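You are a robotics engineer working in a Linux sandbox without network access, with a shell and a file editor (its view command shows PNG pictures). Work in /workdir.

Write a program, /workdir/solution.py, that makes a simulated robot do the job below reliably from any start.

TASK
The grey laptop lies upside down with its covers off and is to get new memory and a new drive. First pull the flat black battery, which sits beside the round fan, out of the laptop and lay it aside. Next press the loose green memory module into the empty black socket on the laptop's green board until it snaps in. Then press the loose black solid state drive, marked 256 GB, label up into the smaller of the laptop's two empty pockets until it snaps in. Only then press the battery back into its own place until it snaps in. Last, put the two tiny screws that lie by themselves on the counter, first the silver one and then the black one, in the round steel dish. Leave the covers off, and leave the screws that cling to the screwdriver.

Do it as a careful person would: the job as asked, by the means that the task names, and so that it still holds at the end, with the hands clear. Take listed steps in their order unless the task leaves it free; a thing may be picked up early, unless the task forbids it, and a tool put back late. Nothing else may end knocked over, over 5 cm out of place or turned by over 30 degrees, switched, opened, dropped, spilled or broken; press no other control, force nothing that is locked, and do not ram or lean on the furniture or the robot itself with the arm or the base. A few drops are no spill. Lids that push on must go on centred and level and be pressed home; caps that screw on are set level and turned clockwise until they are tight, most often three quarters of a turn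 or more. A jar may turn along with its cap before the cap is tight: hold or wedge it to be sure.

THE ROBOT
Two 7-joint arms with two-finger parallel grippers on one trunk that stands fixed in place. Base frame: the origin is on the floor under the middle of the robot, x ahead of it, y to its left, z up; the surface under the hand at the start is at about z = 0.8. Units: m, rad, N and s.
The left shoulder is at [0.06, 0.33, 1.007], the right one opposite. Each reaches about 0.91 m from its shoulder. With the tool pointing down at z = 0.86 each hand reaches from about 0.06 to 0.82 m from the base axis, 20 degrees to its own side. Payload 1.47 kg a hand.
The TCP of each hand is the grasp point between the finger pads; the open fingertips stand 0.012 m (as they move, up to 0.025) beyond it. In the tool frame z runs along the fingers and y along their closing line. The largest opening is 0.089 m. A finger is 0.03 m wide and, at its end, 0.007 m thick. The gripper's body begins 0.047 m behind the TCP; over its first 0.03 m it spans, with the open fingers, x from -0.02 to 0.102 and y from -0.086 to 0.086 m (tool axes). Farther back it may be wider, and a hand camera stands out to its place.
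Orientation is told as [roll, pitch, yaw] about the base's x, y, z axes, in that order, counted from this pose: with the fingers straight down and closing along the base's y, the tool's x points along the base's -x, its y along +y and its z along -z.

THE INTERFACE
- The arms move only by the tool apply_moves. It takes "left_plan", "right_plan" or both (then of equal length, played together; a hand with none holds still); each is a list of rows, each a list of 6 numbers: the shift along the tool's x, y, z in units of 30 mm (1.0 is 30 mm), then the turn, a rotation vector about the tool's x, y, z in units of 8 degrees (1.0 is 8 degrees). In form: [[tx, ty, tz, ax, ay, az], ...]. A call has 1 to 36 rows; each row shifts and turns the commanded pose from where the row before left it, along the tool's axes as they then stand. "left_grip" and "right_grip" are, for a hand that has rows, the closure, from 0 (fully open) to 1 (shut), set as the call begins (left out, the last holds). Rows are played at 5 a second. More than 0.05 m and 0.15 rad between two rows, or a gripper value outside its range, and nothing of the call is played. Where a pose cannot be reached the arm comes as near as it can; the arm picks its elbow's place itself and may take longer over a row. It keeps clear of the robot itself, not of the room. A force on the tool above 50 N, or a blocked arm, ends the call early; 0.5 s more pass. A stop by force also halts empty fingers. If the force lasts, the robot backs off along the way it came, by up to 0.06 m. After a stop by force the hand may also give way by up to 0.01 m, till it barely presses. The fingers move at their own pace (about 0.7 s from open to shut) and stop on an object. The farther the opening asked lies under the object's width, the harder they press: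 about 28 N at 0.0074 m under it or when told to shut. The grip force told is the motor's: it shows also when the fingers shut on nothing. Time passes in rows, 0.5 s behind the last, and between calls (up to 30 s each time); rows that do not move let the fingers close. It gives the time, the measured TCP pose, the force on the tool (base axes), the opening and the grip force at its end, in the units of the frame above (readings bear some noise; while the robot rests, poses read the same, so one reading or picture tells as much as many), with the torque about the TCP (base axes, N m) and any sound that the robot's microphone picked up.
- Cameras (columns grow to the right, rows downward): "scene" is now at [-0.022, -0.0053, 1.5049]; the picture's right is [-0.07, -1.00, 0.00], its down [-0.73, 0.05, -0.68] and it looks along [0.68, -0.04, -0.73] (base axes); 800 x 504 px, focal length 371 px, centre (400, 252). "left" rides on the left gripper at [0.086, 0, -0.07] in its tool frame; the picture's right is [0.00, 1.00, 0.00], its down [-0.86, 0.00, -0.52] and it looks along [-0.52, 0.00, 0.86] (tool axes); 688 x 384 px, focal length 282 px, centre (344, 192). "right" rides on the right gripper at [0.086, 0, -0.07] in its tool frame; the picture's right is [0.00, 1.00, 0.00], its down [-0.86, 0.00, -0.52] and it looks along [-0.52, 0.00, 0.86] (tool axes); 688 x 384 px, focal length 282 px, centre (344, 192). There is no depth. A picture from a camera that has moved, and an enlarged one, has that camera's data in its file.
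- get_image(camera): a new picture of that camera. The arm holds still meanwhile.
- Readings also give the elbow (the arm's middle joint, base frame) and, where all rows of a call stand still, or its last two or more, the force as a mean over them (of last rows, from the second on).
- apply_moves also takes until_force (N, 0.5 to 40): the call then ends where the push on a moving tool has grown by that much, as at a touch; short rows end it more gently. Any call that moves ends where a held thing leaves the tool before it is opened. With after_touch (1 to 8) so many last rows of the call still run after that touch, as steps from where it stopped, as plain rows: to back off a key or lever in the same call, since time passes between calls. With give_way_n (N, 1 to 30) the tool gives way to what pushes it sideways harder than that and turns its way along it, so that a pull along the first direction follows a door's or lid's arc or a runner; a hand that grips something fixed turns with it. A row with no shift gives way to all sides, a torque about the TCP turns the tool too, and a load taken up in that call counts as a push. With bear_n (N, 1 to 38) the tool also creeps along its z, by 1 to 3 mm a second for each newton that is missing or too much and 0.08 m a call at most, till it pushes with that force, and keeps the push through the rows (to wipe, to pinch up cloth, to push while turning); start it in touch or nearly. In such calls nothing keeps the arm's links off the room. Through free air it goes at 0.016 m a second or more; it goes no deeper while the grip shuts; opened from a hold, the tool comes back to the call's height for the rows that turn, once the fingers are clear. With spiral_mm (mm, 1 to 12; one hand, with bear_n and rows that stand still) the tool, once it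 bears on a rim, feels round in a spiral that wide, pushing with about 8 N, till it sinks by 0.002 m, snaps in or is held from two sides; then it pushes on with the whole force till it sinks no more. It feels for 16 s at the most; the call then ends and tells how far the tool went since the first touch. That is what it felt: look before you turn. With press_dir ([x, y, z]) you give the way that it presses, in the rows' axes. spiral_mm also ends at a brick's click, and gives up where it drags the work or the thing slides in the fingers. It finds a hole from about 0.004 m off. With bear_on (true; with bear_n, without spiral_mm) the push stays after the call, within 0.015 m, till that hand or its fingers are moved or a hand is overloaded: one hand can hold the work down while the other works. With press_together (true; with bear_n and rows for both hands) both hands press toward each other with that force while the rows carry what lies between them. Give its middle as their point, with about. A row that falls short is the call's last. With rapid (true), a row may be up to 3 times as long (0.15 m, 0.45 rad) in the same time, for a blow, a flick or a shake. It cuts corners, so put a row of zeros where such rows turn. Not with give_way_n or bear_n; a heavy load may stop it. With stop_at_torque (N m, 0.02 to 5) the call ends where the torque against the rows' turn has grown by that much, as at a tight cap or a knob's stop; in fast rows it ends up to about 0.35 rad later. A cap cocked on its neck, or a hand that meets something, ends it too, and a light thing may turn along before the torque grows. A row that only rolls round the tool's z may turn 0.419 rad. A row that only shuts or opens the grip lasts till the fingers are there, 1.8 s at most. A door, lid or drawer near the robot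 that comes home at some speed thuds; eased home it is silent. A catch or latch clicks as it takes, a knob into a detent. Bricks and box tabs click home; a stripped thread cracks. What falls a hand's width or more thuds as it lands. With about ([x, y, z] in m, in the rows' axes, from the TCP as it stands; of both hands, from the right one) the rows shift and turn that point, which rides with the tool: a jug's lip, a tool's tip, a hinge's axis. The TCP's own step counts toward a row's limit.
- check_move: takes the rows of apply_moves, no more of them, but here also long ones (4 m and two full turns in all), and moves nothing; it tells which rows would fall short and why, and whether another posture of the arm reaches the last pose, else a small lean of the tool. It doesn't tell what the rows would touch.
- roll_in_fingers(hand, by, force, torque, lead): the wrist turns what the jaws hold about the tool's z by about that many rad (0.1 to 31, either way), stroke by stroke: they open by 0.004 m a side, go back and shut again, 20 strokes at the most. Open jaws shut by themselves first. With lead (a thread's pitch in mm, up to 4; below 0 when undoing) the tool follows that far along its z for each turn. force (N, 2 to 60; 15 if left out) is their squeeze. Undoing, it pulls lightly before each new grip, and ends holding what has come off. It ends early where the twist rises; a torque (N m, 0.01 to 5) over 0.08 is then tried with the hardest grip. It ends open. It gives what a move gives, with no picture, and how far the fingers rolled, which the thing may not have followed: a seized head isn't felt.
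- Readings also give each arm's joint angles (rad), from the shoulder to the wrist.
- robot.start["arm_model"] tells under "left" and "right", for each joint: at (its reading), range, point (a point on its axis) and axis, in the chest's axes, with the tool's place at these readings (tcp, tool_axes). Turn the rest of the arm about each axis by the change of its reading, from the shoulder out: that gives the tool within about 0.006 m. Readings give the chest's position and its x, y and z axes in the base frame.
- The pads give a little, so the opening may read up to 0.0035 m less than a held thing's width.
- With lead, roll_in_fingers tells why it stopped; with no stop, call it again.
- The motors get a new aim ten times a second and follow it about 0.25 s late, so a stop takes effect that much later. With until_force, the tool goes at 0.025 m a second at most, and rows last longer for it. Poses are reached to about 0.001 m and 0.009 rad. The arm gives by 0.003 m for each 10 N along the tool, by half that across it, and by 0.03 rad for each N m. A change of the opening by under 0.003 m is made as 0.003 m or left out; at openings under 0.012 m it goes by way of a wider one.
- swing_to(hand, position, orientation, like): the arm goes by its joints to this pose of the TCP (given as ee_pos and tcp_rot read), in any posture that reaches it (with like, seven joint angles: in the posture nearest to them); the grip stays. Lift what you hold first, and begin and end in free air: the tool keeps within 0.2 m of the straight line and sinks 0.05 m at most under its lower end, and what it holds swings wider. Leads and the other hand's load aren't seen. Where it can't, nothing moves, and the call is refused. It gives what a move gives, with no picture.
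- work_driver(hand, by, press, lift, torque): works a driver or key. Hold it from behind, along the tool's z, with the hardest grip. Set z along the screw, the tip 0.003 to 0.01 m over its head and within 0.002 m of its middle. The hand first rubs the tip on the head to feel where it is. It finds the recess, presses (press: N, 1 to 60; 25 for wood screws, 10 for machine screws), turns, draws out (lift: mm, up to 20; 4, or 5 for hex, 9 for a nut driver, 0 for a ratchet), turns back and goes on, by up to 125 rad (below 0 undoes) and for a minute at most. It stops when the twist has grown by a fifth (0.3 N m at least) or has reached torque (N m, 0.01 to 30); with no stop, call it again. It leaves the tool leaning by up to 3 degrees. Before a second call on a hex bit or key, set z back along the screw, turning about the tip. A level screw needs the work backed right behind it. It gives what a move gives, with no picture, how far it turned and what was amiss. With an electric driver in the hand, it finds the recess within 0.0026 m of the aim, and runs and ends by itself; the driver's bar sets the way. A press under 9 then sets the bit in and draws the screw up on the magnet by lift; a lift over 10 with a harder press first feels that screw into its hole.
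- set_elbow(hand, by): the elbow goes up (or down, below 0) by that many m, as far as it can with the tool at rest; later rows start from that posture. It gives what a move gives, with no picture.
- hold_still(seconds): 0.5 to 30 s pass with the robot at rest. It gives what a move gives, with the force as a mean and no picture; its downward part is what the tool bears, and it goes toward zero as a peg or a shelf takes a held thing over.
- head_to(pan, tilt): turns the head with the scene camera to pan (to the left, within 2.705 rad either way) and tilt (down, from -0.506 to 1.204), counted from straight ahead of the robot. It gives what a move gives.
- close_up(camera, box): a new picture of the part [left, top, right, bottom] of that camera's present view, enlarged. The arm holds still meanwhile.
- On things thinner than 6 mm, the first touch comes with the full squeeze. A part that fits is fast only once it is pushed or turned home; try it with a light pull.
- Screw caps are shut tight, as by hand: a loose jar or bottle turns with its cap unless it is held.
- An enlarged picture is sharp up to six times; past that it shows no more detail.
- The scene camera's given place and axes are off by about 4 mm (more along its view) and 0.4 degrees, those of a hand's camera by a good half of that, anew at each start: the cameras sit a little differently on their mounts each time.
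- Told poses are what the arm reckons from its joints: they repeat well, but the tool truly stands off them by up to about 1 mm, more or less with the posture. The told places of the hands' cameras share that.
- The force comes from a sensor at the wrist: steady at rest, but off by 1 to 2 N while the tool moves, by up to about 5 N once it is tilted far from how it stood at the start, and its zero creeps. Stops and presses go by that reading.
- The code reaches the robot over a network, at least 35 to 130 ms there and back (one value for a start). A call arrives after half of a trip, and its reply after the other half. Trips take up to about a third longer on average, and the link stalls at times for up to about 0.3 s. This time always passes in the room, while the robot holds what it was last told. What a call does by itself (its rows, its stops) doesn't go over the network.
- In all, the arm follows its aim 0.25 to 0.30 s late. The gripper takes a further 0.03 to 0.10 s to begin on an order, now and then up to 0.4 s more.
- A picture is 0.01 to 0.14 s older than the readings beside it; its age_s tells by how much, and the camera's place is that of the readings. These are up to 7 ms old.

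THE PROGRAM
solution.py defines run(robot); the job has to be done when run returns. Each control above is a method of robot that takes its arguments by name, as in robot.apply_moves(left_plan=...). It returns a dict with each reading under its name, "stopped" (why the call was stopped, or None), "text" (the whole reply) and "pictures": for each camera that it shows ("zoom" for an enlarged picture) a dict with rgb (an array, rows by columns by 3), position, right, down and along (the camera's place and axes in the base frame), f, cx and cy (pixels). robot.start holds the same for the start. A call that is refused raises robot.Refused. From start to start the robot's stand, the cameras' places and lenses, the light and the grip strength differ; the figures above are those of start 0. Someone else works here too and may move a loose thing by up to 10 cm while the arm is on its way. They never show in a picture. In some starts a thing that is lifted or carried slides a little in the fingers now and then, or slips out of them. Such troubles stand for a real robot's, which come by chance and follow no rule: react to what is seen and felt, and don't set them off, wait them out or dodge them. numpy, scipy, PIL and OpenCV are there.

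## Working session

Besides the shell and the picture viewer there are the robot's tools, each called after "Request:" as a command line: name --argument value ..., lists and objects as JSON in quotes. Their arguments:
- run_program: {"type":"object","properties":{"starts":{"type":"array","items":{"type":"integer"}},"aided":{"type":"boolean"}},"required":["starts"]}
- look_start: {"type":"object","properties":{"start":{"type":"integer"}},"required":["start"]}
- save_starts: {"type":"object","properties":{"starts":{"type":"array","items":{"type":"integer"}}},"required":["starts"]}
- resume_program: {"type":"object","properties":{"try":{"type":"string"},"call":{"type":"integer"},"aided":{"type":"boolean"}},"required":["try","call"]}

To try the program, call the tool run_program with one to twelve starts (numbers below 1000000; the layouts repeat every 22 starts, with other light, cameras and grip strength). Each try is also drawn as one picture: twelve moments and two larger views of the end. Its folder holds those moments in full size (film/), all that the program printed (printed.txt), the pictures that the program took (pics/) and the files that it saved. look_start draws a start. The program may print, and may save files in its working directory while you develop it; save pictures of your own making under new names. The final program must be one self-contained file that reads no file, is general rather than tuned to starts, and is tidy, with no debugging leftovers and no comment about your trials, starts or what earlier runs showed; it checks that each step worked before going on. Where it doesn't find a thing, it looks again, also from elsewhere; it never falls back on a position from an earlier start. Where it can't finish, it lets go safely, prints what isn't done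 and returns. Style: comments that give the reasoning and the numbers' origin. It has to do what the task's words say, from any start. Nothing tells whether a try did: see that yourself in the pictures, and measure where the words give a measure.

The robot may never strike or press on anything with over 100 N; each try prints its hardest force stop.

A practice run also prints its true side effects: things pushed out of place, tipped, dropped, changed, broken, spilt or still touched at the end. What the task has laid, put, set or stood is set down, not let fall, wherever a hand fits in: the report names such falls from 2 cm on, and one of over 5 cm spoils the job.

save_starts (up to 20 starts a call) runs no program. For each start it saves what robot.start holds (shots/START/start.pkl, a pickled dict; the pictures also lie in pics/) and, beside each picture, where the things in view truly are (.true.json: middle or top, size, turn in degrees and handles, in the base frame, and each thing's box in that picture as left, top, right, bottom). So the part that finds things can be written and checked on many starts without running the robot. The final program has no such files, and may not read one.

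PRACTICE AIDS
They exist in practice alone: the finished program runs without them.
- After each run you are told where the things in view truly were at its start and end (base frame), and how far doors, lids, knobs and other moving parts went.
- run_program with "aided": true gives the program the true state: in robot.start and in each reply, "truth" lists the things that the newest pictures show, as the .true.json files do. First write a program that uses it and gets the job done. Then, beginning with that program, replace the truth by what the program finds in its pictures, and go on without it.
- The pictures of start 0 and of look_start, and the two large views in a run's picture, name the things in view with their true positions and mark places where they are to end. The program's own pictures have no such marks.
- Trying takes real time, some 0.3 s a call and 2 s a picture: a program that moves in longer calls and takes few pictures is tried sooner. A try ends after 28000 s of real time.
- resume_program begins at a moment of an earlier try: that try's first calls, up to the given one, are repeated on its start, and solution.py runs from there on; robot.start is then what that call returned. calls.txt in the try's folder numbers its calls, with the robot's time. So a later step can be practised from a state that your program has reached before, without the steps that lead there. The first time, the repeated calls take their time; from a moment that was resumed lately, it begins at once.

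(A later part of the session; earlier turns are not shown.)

```bash
cd /workdir && cat src/6_job.py
```

```text
# ------------------------------------------------------------------ handling

class Job(Bench):
    """The steps of the job. Each begins by looking, so it can be taken again after any trouble."""

    def __init__(self, robot):
        super().__init__(robot)
        self.held, self.held_width, self.in_hand = None, 0.0, np.eye(4)
        self.screws, self.in_dish = [], []

    @staticmethod
    def lower(arm, hand, gap, beyond, touch=2.0):
        """Lines up this gap over a pose, then sinks at 2.5 mm/s; tells whether it touched.

        The arm stops 0.25 s late, which at that speed adds little more than 1 N.
        """
        arm.move(raised(hand, gap), pace=0.01, within=0.5 * MM)
        return arm.shift(-(gap + beyond) * UP, pace=0.5 * MM, touch=touch)

    def hold(self, arm, thing):
        self.holder, self.held, self.held_width = arm, thing, arm.opening

    def holds(self):
        """Empty fingers close by 8 mm on a part and shut on a screw, whose shank reads 2 mm."""
        return self.holder is not None and self.holder.opening > max(self.held_width - 6 * MM, MM)

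    def check_hold(self):
        if not self.holds():
            raise Trouble("the fingers are empty")

    def let_go(self):
        """Opens by 4 mm a side, which no neighbour is nearer than, and lifts the hand clear."""
        arm, self.holder = self.holder, None
        arm.grip(arm.opening + 8 * MM)
        arm.shift(0.03 * UP, pace=0.008)

    # -- the battery, the memory module and the drive

    def seat_of(self, part):
        return self.laptop.place @ part.seat

    def off_seat(self, part):
        """How far the part's worst corner lies beside its seat, and how far above it."""
        offsets = apply(inv(self.seat_of(part)) @ part.place, part.corners) - part.corners
        return norm(offsets[:, :2], axis=1).max(), offsets[:, 2].max()

    def lies_on_seat(self, part):
        """Until it is pressed, a part rests on its catches, up to 3 mm high."""
        beside, above = self.off_seat(part)
        return beside < 4 * MM and above < 5 * MM

    def snapped(self):
        return self.link.heard.rfind("snap") > self.link.heard.rfind("pop")

    def glance(self, arm, part, guess):
        """Measures a part from where the hand is, between or under its fingers."""
        view = arm.picture(position_of(guess), part.span, with_fingers=True)
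        place = self.sight(part, view, guess)
        if place is None:
            raise Trouble(f"the {part.name} is not where it should be")
        part.place = place

    def glance_at_laptop(self, arm):
        """Measures the laptop again, for it creeps when pressed; a strip of its board will do."""
        view = arm.picture(position_of(self.laptop.place), 0.25, with_fingers=True)
        place = self.sight(self.laptop, view, self.laptop.place, size=0, may_tilt=False, least_seen=0.1)
        if place is None or norm(position_of(place) - position_of(self.laptop.place)) > 4 * MM:
            hand = arm.pose
            self.find(self.laptop)
            self.go(arm, hand)
        else:
            self.laptop.place = place

    def choose_grip(self, part, destination, rank):
        """The arm, width and grip to take a part with: the best for rank 0, then each in turn."""
        choices = []
        for width, grip in part.grips():
            # The open fingers' outer corners: 4.5 mm of play and 7.5 mm of finger a side.
            fingers = [(x, side * (width / 2 + 0.012), 0) for x in (-0.012, 0.012) for side in (-1, 1)]
            if self.room(position_of(part.place)) > 0 > self.room(apply(part.place @ grip, fingers)).min():
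                continue
            ways = []
            for way in (grip, grip @ turned(np.pi)):
                hands = [part.place @ way, destination @ way]
                # The camera's housing stands out 0.1 m and has to point away from a helping hand.
                if self.steadier and apart(apply(hands[0], (-0.1, 0, 0)), self.steadier.tips) < 0.1:
                    continue
                ways += [(max(map(arm.strain, hands)), arm, width, way) for arm in self.arms
                         if arm is not self.steadier and all(map(arm.reaches, hands))
                         and arm.underside(hands[0]) > self.counter + CASE_TOP + 5 * MM]
            if ways:
                choices.append(min(ways, key=lambda way: way[0])[1:])
        if not choices:
            raise Trouble(f"no hand can get at the {part.name}")
        return choices[rank % len(choices)]

    def take(self, part, destination):
        """Grips a part that has just been found and lifts it free."""
        part.misses += 1
        arm, width, grip = self.choose_grip(part, destination, part.misses - 1)
        opening = width + 9 * MM
        self.go(arm, part.place @ grip @ pose(0.035 * UP), opening)
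        self.glance(arm, part, part.place)
        hand, at_rest = part.place @ grip, arm.force[2]
        # The tips sink by this much as they close. On the counter they feel for its surface,
        # so as to catch a thin card's edge without pinching the soft mat under it.
        sink = finger_reach(width) - finger_reach(opening)
        on_counter = part.place[2, 3] - part.size[2] < self.counter + 4 * MM
        spare = max(part.size[2] - part.bite, 0.6 * MM) if on_counter else 0
        arm.move(hand @ pose(part.bite * UP), pace=0.01, within=0.5 * MM)
        depth = part.bite + (sink + spare + 3 * MM if on_counter else 0)
        if arm.shift(-depth * hand[:3, 2], pace=0.5 * MM, touch=2):
            height = (inv(hand) @ arm.pose)[2, 3] + sink + spare
            if height > part.bite - MM:
                raise Trouble(f"a finger lands on something beside the {part.name}")
            hand = hand @ pose(height * UP)
        arm.move(hand, pace=0.003, within=0.5 * MM)
        # 8 mm under the width gives the full squeeze, and empty fingers stay off the surface.
        if abs(arm.grip(width - 8 * MM) - width) > 3 * MM:
            raise Trouble(f"the fingers miss the {part.name}")
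        self.hold(arm, part)
        self.in_hand = inv(arm.pose) @ part.place
        # The edges of the laptop and the dish overhang, so a part there is first drawn clear.
        outline = apply(part.place, part.corners)
        if on_counter and self.room(outline).min() < 3 * MM:
            away = max(circle(0.015), key=lambda way: self.room(outline + way).min())
            arm.shift(away + MM * UP, pace=0.003)
        self.pull_up(arm, at_rest)
        part.misses = 0

    def pull_up(self, arm, at_rest):
        """Lifts the held part by 15 mm. A seat lets go at 35 N at the most, and under that pull
        this arm and the one on the laptop give by 40 mm between them."""
        rise, pull = 0.0, 0.0
        while pull < 36 and rise < (0.045 if self.steadier and pull > 4 else 0.015):
            arm.shift(5 * MM * UP, pace=0.003)
            rise, pull = rise + 5 * MM, at_rest - arm.force[2]
        if pull > 4:
            arm.shift(-rise * UP, pace=0.003)
            self.let_go()
            raise Trouble(f"the {self.held.name} does not come free")
        self.check_hold()

    def carry(self, part, destination):
        """Carries the held part low and level to over a place, and sees how it now sits."""
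        arm = self.holder
        here = position_of(arm.pose @ self.in_hand)
        way = np.linspace(here, position_of(destination), 20)
        by_dish = apart(way, position_of(self.dish.place)).min() < DISH_RADIUS + 0.075
        level = (DISH_TOP if by_dish else CASE_TOP) + 8 * MM + part.size[2]
        for point, yaw in [(here, yaw_of(arm.pose @ self.in_hand)), (way[-1], yaw_of(destination))]:
            arm.move(pose(self.at_level(point, level), (0, 0, yaw)) @ inv(self.in_hand), pace=0.02)
        self.check_hold()
        self.glance(arm, part, arm.pose @ self.in_hand)
        self.in_hand = inv(arm.pose) @ part.place

    def set_down(self, part, destination, highest):
        """Lowers the held part till it touches, at most so high over the place, and lets go."""
        arm, hand = self.holder, destination @ inv(self.in_hand)
        touched = self.lower(arm, hand, highest + 2 * MM, 5 * MM)
        if not touched or arm.pose[2, 3] - hand[2, 3] > highest:
            raise Trouble(f"the {part.name} does not come to rest at the height of its place")
        part.place = destination
        self.let_go()
        self.glance(arm, part, destination)

    def touch_down(self, arm, tips, opening=0.0):
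        """Rests the fingertips, posed like that, on what lies there."""
        hand = tips @ pose(finger_reach(opening) * UP)
        if norm(position_of(arm.pose) - position_of(hand)) > 0.06:
            self.go(arm, raised(hand, 0.025))
        arm.move(raised(hand, 0.025))
        arm.grip(opening)
        # A tilt brings a finger's corner, 12 mm from its middle, down first.
        if not self.lower(arm, hand, 3 * MM + 0.012 * tilt_of(hand), 6 * MM):
            raise Trouble("the fingers find nothing to press on")

    def slide(self, arm, part):
        """Drags a part toward its seat, by 30 mm at the most, with a fingertip on each half of it."""
        self.touch_down(arm, min(part.place, part.place @ turned(np.pi), key=arm.strain), part.size[1] / 2)
        start, seat = levelled(part.place), self.seat_of(part)
        way = (position_of(seat) - position_of(start)) * (1, 1, 0)
        end = pose(position_of(start) + way * min(1, 0.03 / (norm(way) + MM)), angles_of(seat))
        # 2.5 mm more bear on it with about 4 N.
        arm.shift(-2.5 * MM * UP)
        arm.glide(end @ inv(start) @ arm.pose, pace=MM)
        arm.shift(0.03 * UP, pace=0.008)
        self.glance(arm, part, end)
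        self.glance_at_laptop(arm)

    def press_home(self, arm, part):
        """Presses a part that lies on its seat till it snaps; push fits take 35 N at the most.

        A step of 1.5 mm adds about 3 N. Under load the arm springs outward and would shove the
        laptop along, so each step also takes back the drift and yields 0.3 mm to each newton
        from the side.
        """
        self.touch_down(arm, pose(apply(part.place, (part.press_x, 0, 0)), (0, 0, yaw_of(arm.pose))))
        anchor, total = position_of(arm.pose), np.zeros(3)
        while not self.snapped() and arm.force[2] < 37 and total[2] > -0.03:
            sideways = 0.7 * (anchor - position_of(arm.pose)) + 0.3 * MM * arm.force
            step = np.array([*np.clip(sideways[:2], -1.5 * MM, 1.5 * MM), -1.5 * MM])
            arm.shift(step)
            total += step
        arm.shift(-total, pace=0.004)
        arm.shift(0.025 * UP)
        arm.grip(0.08)
        self.glance(arm, part, self.seat_of(part))
        self.glance_at_laptop(arm)

    def steady_laptop(self):
        """Rests one hand on the laptop, which weighs less than the battery's catch holds."""
        spot = apply(self.laptop.place, STEADYING_SPOT)
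        toward = position_of(self.battery.place) - spot
        arm = min(self.arms, key=lambda arm: arm.shoulder @ toward)
        # Its camera points away from the battery, and it leans away to leave the other hand room.
        self.touch_down(arm, pose(spot, (0, -0.3, np.arctan2(toward[1], toward[0]))))
        self.steadier = arm

    def take_battery_out(self):
        battery = self.battery
        if self.holder is None:
            self.find(self.laptop)
            if battery.place is None:
                battery.place = self.seat_of(battery)
            self.find(battery)
            if self.lies_on_seat(battery):
                self.steady_laptop()
            arm = self.other(self.steadier) if self.steadier else self.nearer(position_of(battery.place))
            self.take(battery, self.free_place(battery, arm))
        if self.steadier:
            self.steadier.shift(0.05 * UP, pace=0.01)
        aside = self.free_place(battery, self.holder)
        self.carry(battery, aside)
        # From here on the place counts as taken, by the battery or by what kept it from lying flat.
        grid, corners = self.chart
        corners[apart(grid.points(), position_of(aside)) < 0.03] = np.nan
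        self.set_down(battery, aside, highest=5 * MM)
        self.steadier = None

    def fit_in(self, part):
        if self.holder is None:
            self.find(self.laptop)
            self.find(part)
            if self.snapped() and self.lies_on_seat(part):
                return
            # Close to its seat a part leaves the fingers little room and is slid there;
            # from farther off it is lifted. After three misses the other way gets its turn.
            close, other_way = self.off_seat(part)[0] < 12 * MM, part.misses // 3 % 2
            if close == other_way or self.off_case(position_of(part.place)) > 0:
                self.take(part, self.seat_of(part))
            else:
                part.misses += 1
        arm = self.holder or self.nearer(position_of(part.place))
        if self.holder is not None:
            self.carry(part, self.seat_of(part))
            self.glance_at_laptop(arm)
            # The drive's pocket has no room for fingers: they meet its walls 8 mm over the seat.
            self.set_down(part, self.seat_of(part), highest=(10 if part is self.drive else 5) * MM)
        for _ in range(2):
            if not self.snapped() and self.off_seat(part)[0] > 2.5 * MM:
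                self.slide(arm, part)
        if not self.lies_on_seat(part):
            raise Trouble(f"the {part.name} lies beside its seat")
        if not self.snapped():
            self.press_home(arm, part)
        if not (self.snapped() and self.lies_on_seat(part)):
            raise Trouble(f"the {part.name} has not snapped in")

    # -- the screws

    def tell_screws_apart(self):
        """Finds both loose screws; the silver one is about twice as bright as the black one."""
        self.screws = []
        for screw in self.loose_screws(self.chart, self.screws):
            self.screws.append(screw)
            if len(self.screws) == 2:
                self.screws.sort(key=lambda screw: -screw.brightness)
                self.in_dish = self.screws_in_dish()
                return
        self.find(self.dish)
        self.chart = self.chart_area(*self.work_area(), distance=0.26)
        raise Trouble("fewer than two loose screws are to be seen")

    def find_screw(self, screw):
        """Looks for a screw where it was, around there, then all over; tells whether it is found."""
        others = [other for other in self.screws if other is not screw]
        found = self.room(screw.point) > 0 and self.screw_at(screw.point)
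        for area, distance in [((screw.point, np.array([0.24, 0.24])), 0.24), (self.work_area(), 0.32)]:
            found = found or next(self.loose_screws(self.chart_area(*area, distance), others), None)
        if found:
            screw.point = found.point
        return bool(found)

    def pose_in_dish(self, arm):
        """The hand pose for setting a screw on the dish's floor, or None if it is out of reach."""
        middle = self.at_level(position_of(self.dish.place), DISH_FLOOR)
        # 25 mm from the middle the fingers clear the wall; they keep 28 mm from the other screw.
        points = [middle + offset for offset in circle(0.025)]
        free = [point for point in points if all(apart(point, screw) > 0.028 for screw in self.in_dish)]
        return arm.leaning_to(min(free or points, key=lambda point: apart(point, arm.shoulder)))

    @staticmethod
    def centre_on(arm, screw):
        """Brings an upright screw midway between the fingertips, which rest on the counter.

        A screw that stands in the mat cannot slide: a finger that met it 1 mm before the other
        would tip it and jam. The tips also rise 0.8 mm so as not to drag the mat, but they stay
        down for a screw that lies, which they would else pass over.
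        """
        plane = pose(screw.point, (0, 0, yaw_of(arm.pose)))
        offset, across = off_middle(arm.picture(screw.point, 0.03, with_fingers=True), plane), plane[:3, 1]
        if offset is None:
            return
        aim = arm.tips + offset * across + 0.8 * MM * UP
        # The joints move in jerks of about 1 mm, so what is near enough grows from try to try.
        for near_enough in np.linspace(0.3, 0.7, 16) * MM:
            aside, above = (aim - arm.tips) @ across, (aim - arm.tips) @ UP
            if abs(aside) < near_enough and abs(above) < 0.7 * MM:
                return
            arm.shift(0.7 * aside * across + above * UP)
        raise Trouble("the fingers do not settle around the screw")

    def pinch(self, screw):
        """Picks a screw off the counter, with the fingers turned to where they have room."""
        opening = 17 * MM
        fingers = [(x, y, 0) for x in (-0.013, 0, 0.013) for y in (-0.022, 0, 0.022)]
        # Where room is short, the screw is taken 8 mm off the fingers' middle, near their edge.
        hands = [pose(self.at_level(screw.point, finger_reach(opening)), (0, 0, yaw)) @ pose((x, 0, 0))
                 for yaw in yaw_of(self.laptop.place) + np.arange(8) * np.pi / 4 for x in (0, 8 * MM, -8 * MM)]

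        def cost(way):
            arm, hand = way
            room = min(self.room(apply(hand, fingers)).min(), 0.01)
            return arm.strain(hand) - 50 * room + 20 * apart(position_of(hand), screw.point)

        ways = sorted(((arm, hand) for arm in self.arms for hand in hands
                       if arm.reaches(hand) and self.pose_in_dish(arm) is not None), key=cost)[:4]
        if not ways:
            raise Trouble("no hand reaches both the screw and the dish")
        arm, hand = ways[screw.misses % len(ways)]
        screw.misses += 1
        self.go(arm, raised(hand, 0.035), opening)
        # The mat adds 2 mm to the counter; a touch any higher is on the screw or on something else.
        if not self.lower(arm, hand, 10 * MM, 4 * MM) or arm.tips[2] > self.counter + 4 * MM:
            raise Trouble("the fingers do not come down on the counter beside the screw")
        self.centre_on(arm, screw)
        if not MM < arm.grip(0) < 9 * MM:
            raise Trouble("the fingers miss the screw")
        self.hold(arm, screw)
        screw.misses, screw.lifted = 0, True
        arm.move(raised(hand, DISH_TOP + 3 * MM), pace=0.008)
        self.check_hold()

    def way_round(self, start, end):
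        """The shortest way that keeps beside the laptop, where a lost screw could do harm."""
        corners = [apply(self.laptop.place, (*(CASE_MIDDLE + (CASE_SIZE / 2 + 0.045) * side), 0))
                   for side in [(1, 1), (1, -1)]]
        ways = [[start, *via, end] for via in [[], corners[:1], corners[1:], corners, corners[::-1]]]
        margin = min(0.02, self.off_case(start) - 2 * MM, self.off_case(end) - 2 * MM)
        return next((way for way in ways
                     if self.off_case(np.linspace(way[:-1], way[1:], 30)).min() > margin), ways[0])[1:]

    def set_in_dish(self, screw):
        arm = self.holder
        for point in self.way_round(arm.tips, position_of(self.dish.place))[:-1]:
            hand = arm.leaning_to(self.at_level(point, DISH_TOP + 3 * MM))
            if hand is not None:
                arm.move(hand, pace=0.02)
        for _ in range(2):
            hand, expected = self.pose_in_dish(arm), self.dish.place
            if hand is None:
                raise Trouble("the dish is out of reach")
            # The screw's end and a leaning finger's corner hang up to 7 mm under the tips' middle.
            over = raised(hand, DISH_TOP - DISH_FLOOR + 12 * MM)
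            away = self.at_level(arm.tips, 0) - self.at_level(position_of(expected), 0)
            if norm(away) > DISH_RADIUS + 0.05:
                arm.move(pose(away / norm(away) * 0.1 - 9 * MM * UP) @ over, pace=0.02)
            arm.travel(over, over[2, 3], pace=0.02)
            self.check_hold()
            place = self.sight(self.dish, arm.picture(position_of(expected), 0.3, with_fingers=True), expected)
            if place is not None and apart(position_of(place), position_of(expected)) < 10 * MM:
                break
            self.find(self.dish)
            self.in_dish = [apply(self.dish.place @ inv(expected), point) for point in self.in_dish]
        if not self.lower(arm, hand, 12 * MM, 5 * MM) or arm.pose[2, 3] > hand[2, 3] + 10 * MM:
            raise Trouble("the fingers do not come down on the floor of the dish")
        screw.point, screw.released = arm.tips, self.holds()
        self.let_go()

    def has_arrived(self, screw):
        """Whether the dish shows one screw more than before, or one where this one was let go."""
        points = self.screws_in_dish()
        arrived = len(points) > len(self.in_dish) or (
            screw.released and any(apart(point, screw.point) < 12 * MM for point in points))
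        if arrived:
            self.in_dish = points
        return arrived

    def clear_away(self, number):
        screw = self.screws[number]
        if self.holder is None:
            if screw.lifted and self.has_arrived(screw):
                return
            if not self.find_screw(screw):
                if not screw.released:
                    raise Trouble("the screw is nowhere to be seen")
                # Let go on the dish's floor and nowhere on the counter, it is lost in the sheen.
                self.in_dish.append(screw.point)
                return
            self.pinch(screw)
        self.set_in_dish(screw)
        if not self.has_arrived(screw):
            raise Trouble("the screw does not show in the dish")

    # -- after trouble

    def recover(self):
        """Notes where a thing left the fingers, and lifts the hands off whatever they touch."""
        if self.holder is not None and not self.holds():
            if isinstance(self.held, Screw):
                self.held.point = self.holder.tips
            else:
                last = self.holder.pose @ self.in_hand
                self.held.place = pose(self.at_level(position_of(last), self.held.level), (0, 0, yaw_of(last)))
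            self.holder = None
        self.steadier = None
        for arm in self.arms:
            rise = self.counter + DISH_TOP + 3 * MM - arm.tips[2]
            if rise > 0:
                if arm is not self.holder and arm.force[2] < 3:
                    arm.grip(arm.opening + 9 * MM)
                arm.shift(rise * UP, pace=0.008)

    def persist(self, step, tries=14):
        """Takes a step till it has worked; the last trouble is passed on."""
        self.link.heard = ""
        for number in range(tries):
            try:
                if number:
                    self.recover()
                return step()
            except Trouble:
                if number == tries - 1:
                    raise

    def finish(self):
        """Sets down whatever is still held, right under the hand, and takes the hands away."""
        self.recover()
        if self.holder is not None:
            self.holder.shift((self.counter - self.holder.tips[2]) * UP, pace=MM, touch=3)
            self.let_go()
        for arm in self.arms:
            self.park(arm)


def run(robot):
    job = Job(robot)
    steps = [
        ("find the laptop and the dish", job.survey),
        ("take the battery out", job.take_battery_out),
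        ("fit the memory module", lambda: job.fit_in(job.module)),
        ("fit the drive", lambda: job.fit_in(job.drive)),
        ("put the battery back", lambda: job.fit_in(job.battery)),
        ("find the two screws", job.tell_screws_apart),
        ("put the silver screw in the dish", lambda: job.clear_away(0)),
        ("put the black screw in the dish", lambda: job.clear_away(1)),
    ]
    try:
        while steps:
            job.persist(steps[0][1])
            steps.pop(0)
        print("All steps are done.")
    except Trouble as trouble:
        print(f"Stopped, as {trouble}. Not done: {'; '.join(name for name, _ in steps)}.")
    try:
        job.persist(job.finish, tries=3)
    except Trouble as trouble:
        print(f"The hands are not back at rest, as {trouble}.")
```

```bash
cd /workdir && cat dev/hook.py dev/build.sh dev/ed.py
```

```text
# ---- dev harness
import builtins as _b, pickle as _pk, json as _json, time as _time
np.set_printoptions(precision=1,suppress=True,linewidth=200)
def log(*a):
    with open('log.txt','a') as f: _b.print(*a,file=f)
def fmt(T): return f"{position_of(T)*1000} {np.degrees(angles_of(T))}"
_call=Link.call
def _spy(self,control,**k):
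    r=_call(self,control,**k);self.n=getattr(self,'n',0)+1
    if control=='apply_moves':
        for h in('left','right'):
            if h+'_plan' in k:
                log(f"  #{self.n} {h[0]} n{len(k[h+'_plan'])} t{r['clock']}",np.array(r[h+'_ee_pos'])*1000,np.degrees(r[h+'_tcp_rot']),'F',r[h+'_wrist_force'],'w %.1f'%(r[h+'_grip_width']*1000),'q7',r[h+'_joint angles'][6],'E',np.array(r[h+'_elbow'])*1000,'U' if 'until_force' in k else '',(r['stopped'] or '')[28:80],r.get('heard') or '')
    else: log(f"  #{self.n} {control} {k} {r.get('heard') or ''}")
    return r
Link.call=_spy
_fit=Face.fit
def _fitspy(self,view,place,*a,**k):
    p,s=_fit(self,view,place,*a,**k);log(f"    fit {self.size[0]*1000:.0f} {fmt(p)} {s:.2f}");return p,s
Face.fit=_fitspy
def keep(name,obj):
    def plain(o):
        if isinstance(o,View): return dict(o.__dict__)
        if isinstance(o,(list,tuple)): return [plain(x) for x in o]
        return o
    _pk.dump(plain(obj),open(name+'.pkl','wb'))
def _wrap(cls,name,show=None):
    f=getattr(cls,name)
    def g(self,*a,**k):
        log(f"> {name}",*[getattr(x,'name',None) or '' for x in a],f"@{getattr(self.link,'n',0)}")
        try: r=f(self,*a,**k)
        except Trouble as t:
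            log(f"! {name} TROUBLE {t}");raise
        if show: log(f"< {name}",show(self,r,*a))
        return r
    setattr(cls,name,g)
for _n in 'survey take_battery_out fit_in tell_screws_apart clear_away take carry steady_laptop press_home pinch set_in_dish recover finish set_down slide'.split(): _wrap(Job,_n)
_wrap(Job,'find',lambda s,r,t:t.name+' '+fmt(t.place))
_wrap(Job,'calibrate',lambda s,r,a:fmt(a.mount)+' board '+fmt(s.laptop.place))
_wrap(Job,'glance',lambda s,r,a,p,g:p.name+' inhand '+fmt(inv(a.pose)@p.place)+' seat '+fmt(inv(s.seat_of(p))@p.place))
_wrap(Job,'lies_on_seat',lambda s,r,p:f"{p.name} {r} snapped={s.snapped()} "+fmt(inv(s.seat_of(p))@p.place))
_wrap(Job,'screw_at',lambda s,r,p:f"{p*1000} -> {r and (r.point*1000,round(float(r.brightness)))}")
_wrap(Job,'screws_in_dish',lambda s,r:f"{[p*1000 for p in r]}")
_rfit=Rim.fit
def _rspy(self,*a,**k):
    p,s=_rfit(self,*a,**k);log(f"    rim {fmt(p)} {s:.2f}");return p,s
Rim.fit=_rspy
_call2=Link.call
def _truthspy(self,control,**k):
    r=_call2(self,control,**k)
    if control=='close_up' and r.get('truth'):
        seen=self.__dict__.setdefault('seen',[])
        for t in r['truth']:
            n=t.get('name','')
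            if any(w in n for w in('laptop screw','drive','module','battery','dish')) and 'driver' not in n:
                p=np.array(t.get('centre') or t.get('top') or [0,0,0])
                if not any(m==n and norm(q-p)<0.003 for m,q in seen):
                    seen.append((n,p));log('T',n,p*1000,{a:b for a,b in t.items() if 'turn' in a or 'tilt' in a or 'lying' in a})
    return r
Link.call=_truthspy
#!/bin/bash
cd /workdir; cat src/[0-9]_*.py > dev/core.py; cat dev/core.py "$@" > solution.py; python3 -m py_compile solution.py && wc -l solution.py
def sub(path, old, new):
    path='/workdir/'+path
    s=open(path).read(); assert s.count(old)==1,(path,old,s.count(old)); open(path,'w').write(s.replace(old,new))
def between(path, start, end, new):
    path='/workdir/'+path
    s=open(path).read(); assert s.count(start)==1,(start,s.count(start)); i=s.index(start); j=s.index(end,i+1)
    open(path,'w').write(s[:i]+new+s[j:])
```

```bash
cd /workdir && cat src/1_geometry.py src/2_pictures.py src/3_things.py
```

```text
"""Fits new memory and a new drive into an opened laptop and clears two screws away."""
import cv2
import numpy as np
from numpy.linalg import inv, norm
from scipy.optimize import least_squares
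from scipy.spatial.transform import Rotation

MM = 0.001
UP = np.array([0.0, 0.0, 1.0])


class Trouble(Exception):
    """A step did not work; the text says what was seen or felt."""


# ------------------------------------------------------------------ geometry

def pose(position=(0, 0, 0), angles=(0, 0, 0)):
    """The 4 x 4 transform of a position and of roll, pitch and yaw."""
    transform = np.eye(4)
    transform[:3, :3] = Rotation.from_euler("xyz", angles).as_matrix()
    transform[:3, 3] = position
    return transform


def position_of(transform):
    return transform[:3, 3].copy()


def angles_of(transform):
    return Rotation.from_matrix(transform[:3, :3]).as_euler("xyz")


def yaw_of(transform):
    return angles_of(transform)[2]


def tilt_of(transform):
    return np.arccos(np.clip(transform[2, 2], -1, 1))


def turned(yaw):
    return pose(angles=(0, 0, yaw))


def raised(transform, height):
    return pose(height * UP) @ transform


def levelled(transform):
    return pose(position_of(transform), (0, 0, yaw_of(transform)))


def apply(transform, points):
    return np.asarray(points, float) @ transform[:3, :3].T + transform[:3, 3]


def wrapped(angle):
    return (angle + np.pi) % (2 * np.pi) - np.pi


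def apart(one, other):
    """The distance of two points as seen from above."""
    return norm((np.asarray(one) - other)[..., :2], axis=-1)


def circle(radius):
    """Twelve points around the origin."""
    return [apply(turned(hour * np.pi / 6), (radius, 0, 0)) for hour in range(12)]


class Grid:
    """Square cells around the origin of a plane; rows run along its x, columns along its y."""

    def __init__(self, plane, size, step):
        self.plane, self.step = plane, step
        self.shape = tuple(2 * int(side / step / 2) + 1 for side in np.broadcast_to(size, 2))
        self.corner = -step * (np.array(self.shape) // 2)

    def offsets(self):
        return self.corner[:, None, None] + self.step * np.indices(self.shape)

    def points(self):
        return apply(self.plane, np.dstack([*self.offsets(), np.zeros(self.shape)]))

    def point(self, cell):
        return apply(self.plane, [*(self.corner + self.step * np.array(cell)), 0])


# ------------------------------------------------------------------ pictures

def blur(image, sigma):
    return cv2.GaussianBlur(image, (0, 0), sigma)


def peak(image):
    return np.unravel_index(np.argmax(image), image.shape)


def ring(inner, outer, step):
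    """A mask of the cells between two radii."""
    return np.uint8(abs(norm(Grid(pose(), 2 * outer, step).offsets(), axis=0) * 2 - outer - inner)
                    <= outer - inner)


def tones(colours):
    """Brightness and hue; hue counts double, as the board is hardly brighter than its case."""
    return cv2.cvtColor(colours, cv2.COLOR_RGB2YCrCb) * np.float32([1, 2, 2])


def edges(colours, sharpness, spread):
    """The structure tensor: the strength of edges, and cosine and sine of twice their direction."""
    along_x, along_y = np.gradient(blur(tones(colours), sharpness), axis=(0, 1))
    xx, xy, yy = (blur(np.einsum("ijk,ijk->ij", one, other), spread) for one, other in
                  [(along_x, along_x), (along_x, along_y), (along_y, along_y)])
    return np.array([xx + yy, xx - yy, 2 * xy])


class View:
    """A picture with the pose of its camera; mount corrects the pose that is told."""

    def __init__(self, picture, mount=np.eye(4), hidden_below=np.inf):
        axes = np.column_stack([picture["right"], picture["down"], picture["along"]])
        self.told = pose(picture["position"])
        self.told[:3, :3] = Rotation.from_matrix(axes).as_matrix()
        self.camera = self.told @ mount
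        self.focal = picture["f"]
        # The told centre counts from the picture's edge, OpenCV from the middle of a pixel.
        self.lens = np.array([[self.focal, 0, picture["cx"] - 0.5],
                              [0, self.focal, picture["cy"] - 0.5], [0, 0, 1]])
        rows = min(len(picture["rgb"]), picture["cy"] + self.focal * hidden_below)
        self.rgb = np.ascontiguousarray(picture["rgb"][:max(int(rows), 2)], np.uint8)

    def flatten(self, grid):
        """The colour of each cell of the grid, and whether the cell is in the picture."""
        cells = np.array([[0, grid.step, grid.corner[0]], [grid.step, 0, grid.corner[1]],
                          [0, 0, 0], [0, 0, 1]])
        to_camera = inv(self.camera) @ grid.plane
        to_pixels = self.lens @ (to_camera @ cells)[:3]

        def warp(image):
            return cv2.warpPerspective(image, to_pixels, grid.shape[::-1],
                                       flags=cv2.INTER_LINEAR | cv2.WARP_INVERSE_MAP)

        # Cells wider than a pixel would alias, so the picture is smoothed to their size first.
        pixels_per_cell = grid.step * self.focal / max(inv(to_camera)[2, 3], 0.1)
        colours = blur(np.float32(self.rgb), 0.4 * pixels_per_cell)
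        return warp(colours), warp(np.ones(colours.shape[:2], np.float32)) > 0.999


def relief(colours, seen):
    """Edges and spots, with the contrast evened out.

    Light, shadows, glare and colour cast vary slowly across a picture and drop out.
    Contrast under about 4 grey levels is grain and stays weak.
    """
    seen = np.float32(seen)

    def smooth(image, sigma):
        weight = blur(seen, sigma)[..., None] + 1e-6
        return blur(image * seen[..., None], sigma).reshape(image.shape) / weight

    detail = smooth(tones(colours), 0.8) - smooth(tones(colours), 3.5)
    contrast = smooth((detail ** 2).sum(2, keepdims=True), 5)
    return seen[..., None] * detail / np.sqrt(contrast + 4 ** 2)


class Face:
    """The flat top of a thing: at first a sketch of it, later its own photograph."""

    CELL = 0.2 * MM

    def __init__(self, size, ground, patches, coarse, flat=None):
        """All in mm: patches are (x from, x to, y from, y to, colour) on the ground colour;
        coarse is the cell in which they still show; flat is the part in one plane."""
        self.size, self.coarse = np.array(size) * MM, coarse * MM
        self.flat = np.array(flat or size) * MM
        x, y = Grid(pose(), self.size, self.CELL).offsets() / MM
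        self.colours = np.full((*x.shape, 3), ground, np.float32)
        for x0, x1, y0, y1, colour in patches:
            self.colours[(x0 <= x) & (x <= x1) & (y0 <= y) & (y <= y1)] = colour
        self.photographed, self.smoothed = False, {}

    def learn(self, view, place):
        if not self.photographed:
            colours, seen = view.flatten(Grid(place, self.size, self.CELL))
            self.colours[seen], self.photographed, self.smoothed = colours[seen], True, {}

    def pattern(self, grid):
        """The relief that a grid shows whose plane is given in the face's own frame."""
        if grid.step not in self.smoothed:
            self.smoothed = {grid.step: blur(self.colours, 0.4 * grid.step / self.CELL)}
        points = grid.points()[..., :2]
        cells = np.float32(points / self.CELL + np.array(self.colours.shape[:2]) // 2)
        colours = cv2.remap(self.smoothed[grid.step], cells[..., 1], cells[..., 0],
                            cv2.INTER_LINEAR, borderMode=cv2.BORDER_REPLICATE)
        return relief(colours, (abs(points) <= self.size / 2).all(2))

    def search(self, view, plane, size, turn=np.pi):
        """The likeliest pose within an area of that size on a plane, turned by that much at most."""
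        span = norm(self.size)
        area = Grid(plane, size + span, self.coarse)
        scene = relief(*view.flatten(area))
        finds = []
        # Steps of 0.13 rad leave the corners two or three cells off, which fit() pulls in.
        for yaw in 0.13 * np.arange(-round(turn / 0.13), round(turn / 0.13) + 1):
            pattern = self.pattern(Grid(turned(-yaw), span, self.coarse))
            scores = cv2.matchTemplate(scene, pattern, cv2.TM_CCORR) / (pattern ** 2).sum()
            place = plane @ turned(yaw)
            place[:3, 3] = area.point(np.add(peak(scores), len(pattern) // 2))
            finds.append((scores.max(), place))
        return max(finds, key=lambda find: find[0])[1]

    def fit(self, view, place, may_tilt=True, least_seen=0.6):
        """Refines a pose by Gauss-Newton steps on ever finer cells; gives it with its correlation."""
        free = [0, 1, 2, 3, 4, 5] if may_tilt and self.photographed else [0, 1, 2, 5]
        pixel = norm(position_of(view.camera) - position_of(place)) / view.focal
        finest = max(1.2 * pixel, (0.3 if self.photographed else 0.5) * MM)
        for step in np.geomspace(self.coarse, min(finest, self.coarse), 4):
            x, y = Grid(pose(), self.flat, step).offsets()[..., None]
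            pattern = self.pattern(Grid(pose(), self.flat, step))
            along_x, along_y = np.gradient(pattern, step, axis=(0, 1))
            # Seen from the eye, a point that rises moves away from the eye's foot.
            eye = position_of(inv(place) @ view.camera)
            rise = (along_x * (x - eye[0]) + along_y * (y - eye[1])) / eye[2]
            slopes = np.stack([along_x, along_y, rise, rise * y, -rise * x,
                               along_y * x - along_x * y], -1)[..., free]
            for _ in range(20):
                colours, seen = view.flatten(Grid(place, self.flat, step))
                if seen.mean() < least_seen:
                    return place, 0.0
                shown, wanted = relief(colours, seen)[seen].ravel(), pattern[seen].ravel()
                score = shown @ wanted / (norm(shown) * norm(wanted) + 1e-6)
                rows = slopes[seen].reshape(-1, len(free))
                change = np.zeros(6)
                change[free] = np.linalg.pinv(rows.T @ rows) @ (rows.T @ (score * wanted - shown))
                # What the pattern does not explain weakens the pull, hence the gain.
                change /= max(score, 0.5)
                place = place @ pose(change[:3], np.clip(change[3:], -0.1, 0.1))
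                if norm(change[:3]) + norm(change[3:]) * norm(self.flat) / 2 < 0.1 * step:
                    break
        return place, score


class Rim:
    """The circle that a shiny dish keeps whatever it mirrors; it is sought like a Face."""

    def __init__(self, radius):
        self.radius = radius

    def learn(self, view, place):
        """Reflections change with the view, so there is nothing to keep."""

    def best_circle(self, view, grid):
        """The centre around which edges run most truly, and the share of the circle that they cover."""
        colours, seen = view.flatten(grid)
        strength, cosine, sine = edges(colours, 0.8, 0.8)
        weight = cv2.erode(np.uint8(seen), np.ones((7, 7))) / (strength + 3 ** 2)
        x, y = Grid(pose(), 2.2 * self.radius, grid.step).offsets()
        band, angle = np.exp(-0.5 * ((np.hypot(x, y) - self.radius) / grid.step) ** 2), np.arctan2(y, x)
        scores = sum(cv2.filter2D(part * weight, -1, band * wave(2 * angle) / band.sum(),
                                  borderType=cv2.BORDER_CONSTANT)
                     for part, wave in [(cosine, np.cos), (sine, np.sin)])
        return pose(grid.point(peak(scores))), scores.max()

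    def search(self, view, plane, size, turn=None):
        return self.best_circle(view, Grid(plane, size + 2 * self.radius, 2 * MM))[0]

    def fit(self, view, place, may_tilt=None, least_seen=None):
        return self.best_circle(view, Grid(place, 2.4 * self.radius, MM))


def corner_map(views, grid):
    """How strongly each cell shows a corner or spot in all its views (NaN with under three).

    The counter is glass. What lies under it shifts from view to view, so only what lies on the
    grid's plane is left in the minimum; straight edges such as the frame's drop out too.
    """
    least, count = np.full(grid.shape, np.inf, np.float32), np.zeros(grid.shape, int)
    for view in views:
        colours, seen = view.flatten(grid)
        seen = cv2.erode(np.uint8(seen), ring(0, 5 * MM, grid.step)) > 0
        strength, cosine, sine = edges(colours, 0.5 * MM / grid.step, 2 * MM / grid.step)
        corners = np.sqrt(np.maximum(strength - np.hypot(cosine, sine), 0)) * MM / grid.step
        least[seen] = np.minimum(least, corners)[seen]
        count += seen
    return np.where(count >= 3, least, np.nan)


def lone_speck(views, point):
    """Position and brightness of a screw-sized thing by itself near the point, or None."""
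    step = 0.4 * MM
    grid = Grid(pose(point), 44 * MM, step)
    radius = norm(grid.offsets(), axis=0)
    # With the rows laid along any straight edges behind it, the rows' medians take those out.
    _, cosine, sine = sum(edges(view.flatten(grid)[0], 1, 1)[:, radius > 7 * MM].mean(1) for view in views)
    grid.plane = pose(point, (0, 0, np.arctan2(sine, cosine) / 2))
    patches = [blur(tones(view.flatten(grid)[0]), 1) for view in views]
    slopes = [np.gradient(patch - np.median(patch, 1, keepdims=True), axis=(0, 1)) for patch in patches]
    detail = np.min([np.sqrt(blur(np.square(slope).sum((0, 3)), 3)) for slope in slopes], 0)
    middle = grid.point(peak(blur(detail, 3) * (radius < 6 * MM)))
    radius = apart(grid.points(), middle)
    # A screw is 7 mm long. Detail beyond it means a corner of something larger, or a cluster
    # like the one on the screwdriver; under 2.5 grey levels a cell it is grain.
    core, around = radius < 2 * MM, (8 * MM < radius) & (radius < 15 * MM)
    if detail[core].mean() < max(2.5, 1.8 * detail[around].max()):
        return None
    return middle, np.median([patch[core, 0].mean() for patch in patches])



def off_middle(view, plane):
    """How far an upright screw stands from midway between the fingers, along the plane's y.

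    Both the pair of fingers and the screw are their own mirror images, so this needs no
    calibration and is good to 0.1 mm. A screw that lies mirrors by under 0.3 and gives None.
    """
    grid = Grid(plane, (0.03, 0.04), 0.1 * MM)
    x, y = grid.offsets()[..., None]
    slopes = np.gradient(blur(relief(*view.flatten(grid)), 1.5), axis=1)

    def mirror_line(image):
        # Each row convolved with itself peaks at twice the column that it mirrors about.
        scores = -np.fft.irfft(np.fft.rfft(image, 2 * image.shape[1], axis=1) ** 2, axis=1).sum((0, 2))
        return grid.corner[1] + grid.step * np.argmax(scores) / 2, scores.max() / (image ** 2).sum()

    middle, _ = mirror_line(slopes * (abs(y) > 4 * MM))
    between = (abs(x) < 7 * MM) & (abs(y - middle) < 5.5 * MM)
    axis, likeness = mirror_line((slopes - np.median(slopes, 0)) * between)
    return axis - middle if likeness > 0.3 else None

# ------------------------------------------------------------------ the things
# Sizes and markings are measured on the things, with x across and y along each of them.
# The laptop's frame is the middle of its board, x from the socket toward the battery.
# A part's frame is the middle of its top, turned the way it sits in the laptop.

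BLACK, GREY, PRINT, WHITE = (50, 50, 50), (85, 85, 88), (160, 160, 160), (230, 230, 230)
TEAL, GREEN, GOLD, CREAM = (55, 125, 110), (55, 120, 80), (170, 155, 65), (200, 198, 155)

# Heights over the counter.
BOARD_LEVEL, CASE_TOP, DISH_FLOOR, DISH_TOP, SCREW_MIDDLE = np.array([15, 23, 15.5, 43, 3.5]) * MM
CASE_MIDDLE, CASE_SIZE = np.array([44.3, 69.2]) * MM, np.array([246, 344]) * MM
# Bare floor of the larger pocket, as near to the battery as a second hand finds room.
STEADYING_SPOT = np.array([94, 129, -2]) * MM
DISH_RADIUS, DISH_FLOOR_RADIUS = 73 * MM, 55 * MM


class Thing:
    """What a thing looks like and where it was last seen."""

    def __init__(self, name, face, level, span, enough):
        """level: of its face over the counter; span: what a close look has to take in;
        enough: the least score of its face that counts, midway from chance to a true match."""
        self.name, self.face, self.level, self.span, self.enough = name, face, level, span, enough
        self.place = None


class Part(Thing):
    """A thing that snaps into the laptop; all in mm."""

    def __init__(self, name, face, size, seat, bite, axis=0, grip_x=0, press_x=0):
        """bite: how far the fingertips reach under its top; axis: the side that they close on
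        to seat it; grip_x and press_x: how far off its middle they hold it and press it."""
        # It is sought 8 mm up, midway between lying on the counter and lying in the laptop.
        super().__init__(name, face, (size[2] + 8) * MM, (size[0] + 45) * MM, enough=0.6)
        self.size, self.seat, self.bite = np.array(size) * MM, pose(np.array(seat) * MM), bite * MM
        self.axis, self.grip_x, self.press_x = axis, grip_x * MM, press_x * MM
        self.corners = self.size * [(x, y, 0) for x in (-0.5, 0.5) for y in (-0.5, 0.5)]
        self.misses = 0

    def grips(self):
        """The widths and hand poses by which it can be held, the best first."""
        sides = [(0, (0, share * self.size[1])) for share in (0, 0.22, -0.22)]
        ends = [(1, (self.grip_x, 0))] if self.axis == 1 else []
        return [(self.size[axis], pose((*offset, finger_reach(self.size[axis]) - self.bite),
                                       (0, 0, (1 - axis) * np.pi / 2)))
                for axis, offset in ends + sides]


class Screw:
    def __init__(self, point, brightness):
        self.point, self.brightness = point, brightness
        self.misses, self.lifted, self.released = 0, False, False


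def the_laptop():
    # The sketch leaves out the board's many specks and tracks, so it scores low.
    face = Face((130, 190), GREY, [
        (-60.3, 60.3, -90.3, 90.3, TEAL),
        (-43.8, -25.7, -17, 35.3, BLACK), (-55.5, -49.5, -26.5, 45, BLACK),     # socket
        (-15.5, 4.5, -71.8, -59.3, BLACK), (-3.6, 12.5, -28.6, -12.5, BLACK),   # chips
        (-10.8, -0.8, 49.2, 59.4, BLACK), (25, 39, 57.2, 71.3, BLACK),
        (23.4, 49.6, 3.2, 35.4, PRINT)], coarse=4)                              # heat spreader
    return Thing("laptop", face, BOARD_LEVEL, span=0.15, enough=0.24)


def the_battery():
    small_print = [(x, x + 1.7, y, 46.3, PRINT) for x, y in
                   [(-19.5, -45.2), (-15.8, -45.9), (-12.2, -39.6), (-8.5, -41.2), (-4.7, -40.8)]]
    ratings = [(2.4, 7, y0, y1, PRINT) for y0, y1 in [(-28.5, -10.1), (-6.1, 23.5), (27, 45.2)]]
    title = [(13.4, 18.5, -9.1, 19.9, PRINT), (13.4, 18.5, 23, 45.4, PRINT)]
    face = Face((52, 107), BLACK, small_print + ratings + title, coarse=1.6)
    return Part("battery", face, size=(56, 110, 8.5), seat=(93.3, 26.6, 6.7), bite=5)


def the_module():
    # The label and the chips stand 1.4 mm over the green card, so only they are fitted.
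    face = Face((30, 67), GREEN, [
        (-15, -12, -32, 32, GOLD), (-6, 8, -29.5, 29.5, BLACK), (-5.5, 7.5, -22, 22, WHITE),
        (1, 6.4, -19.9, -2.4, PRINT), (-3.7, -0.9, -19, -2.2, PRINT),
        (3, 5.6, 1, 20, PRINT), (-3.2, -0.7, 3, 20, PRINT)], coarse=1.3, flat=(19, 64))
    # It is held by its ends, away from the contacts and from the socket's bar.
    return Part("memory module", face, size=(30, 67.6, 4), seat=(-33.3, 9.1, 6.3), bite=5,
                axis=1, grip_x=3)


def the_drive():
    small_print = [(x, x + 1.7, y, 39.2, PRINT) for x, y in
                   [(-24.7, 4.1), (-20.9, 11.4), (-16.9, 5.3), (-13, 3.5)]]
    face = Face((65, 95), BLACK, small_print + [
        (-26.3, -10.3, -32.9, -4.5, WHITE), (-22.1, -12.6, -28.8, -7.9, PRINT),     # bar code
        (-0.3, 26.2, -34.7, -5.4, CREAM),                                           # sticker
        (0.5, 13.6, 16, 37.5, PRINT), (0.5, 13.6, -1.7, 12, PRINT),                 # 256 GB
        (-6.6, -3.1, -10.6, 38.2, PRINT), (18.4, 22.4, 1, 38.5, PRINT)], coarse=2.2)
    # Its pocket is at the laptop's very edge; a push farther in cannot tip the laptop.
    return Part("drive", face, size=(70, 100, 7), seat=(-33.9, 153.8, 5), bite=4.5, press_x=8)


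def the_dish():
    return Thing("dish", Rim(DISH_RADIUS), DISH_TOP, span=0.2, enough=0.45)
```

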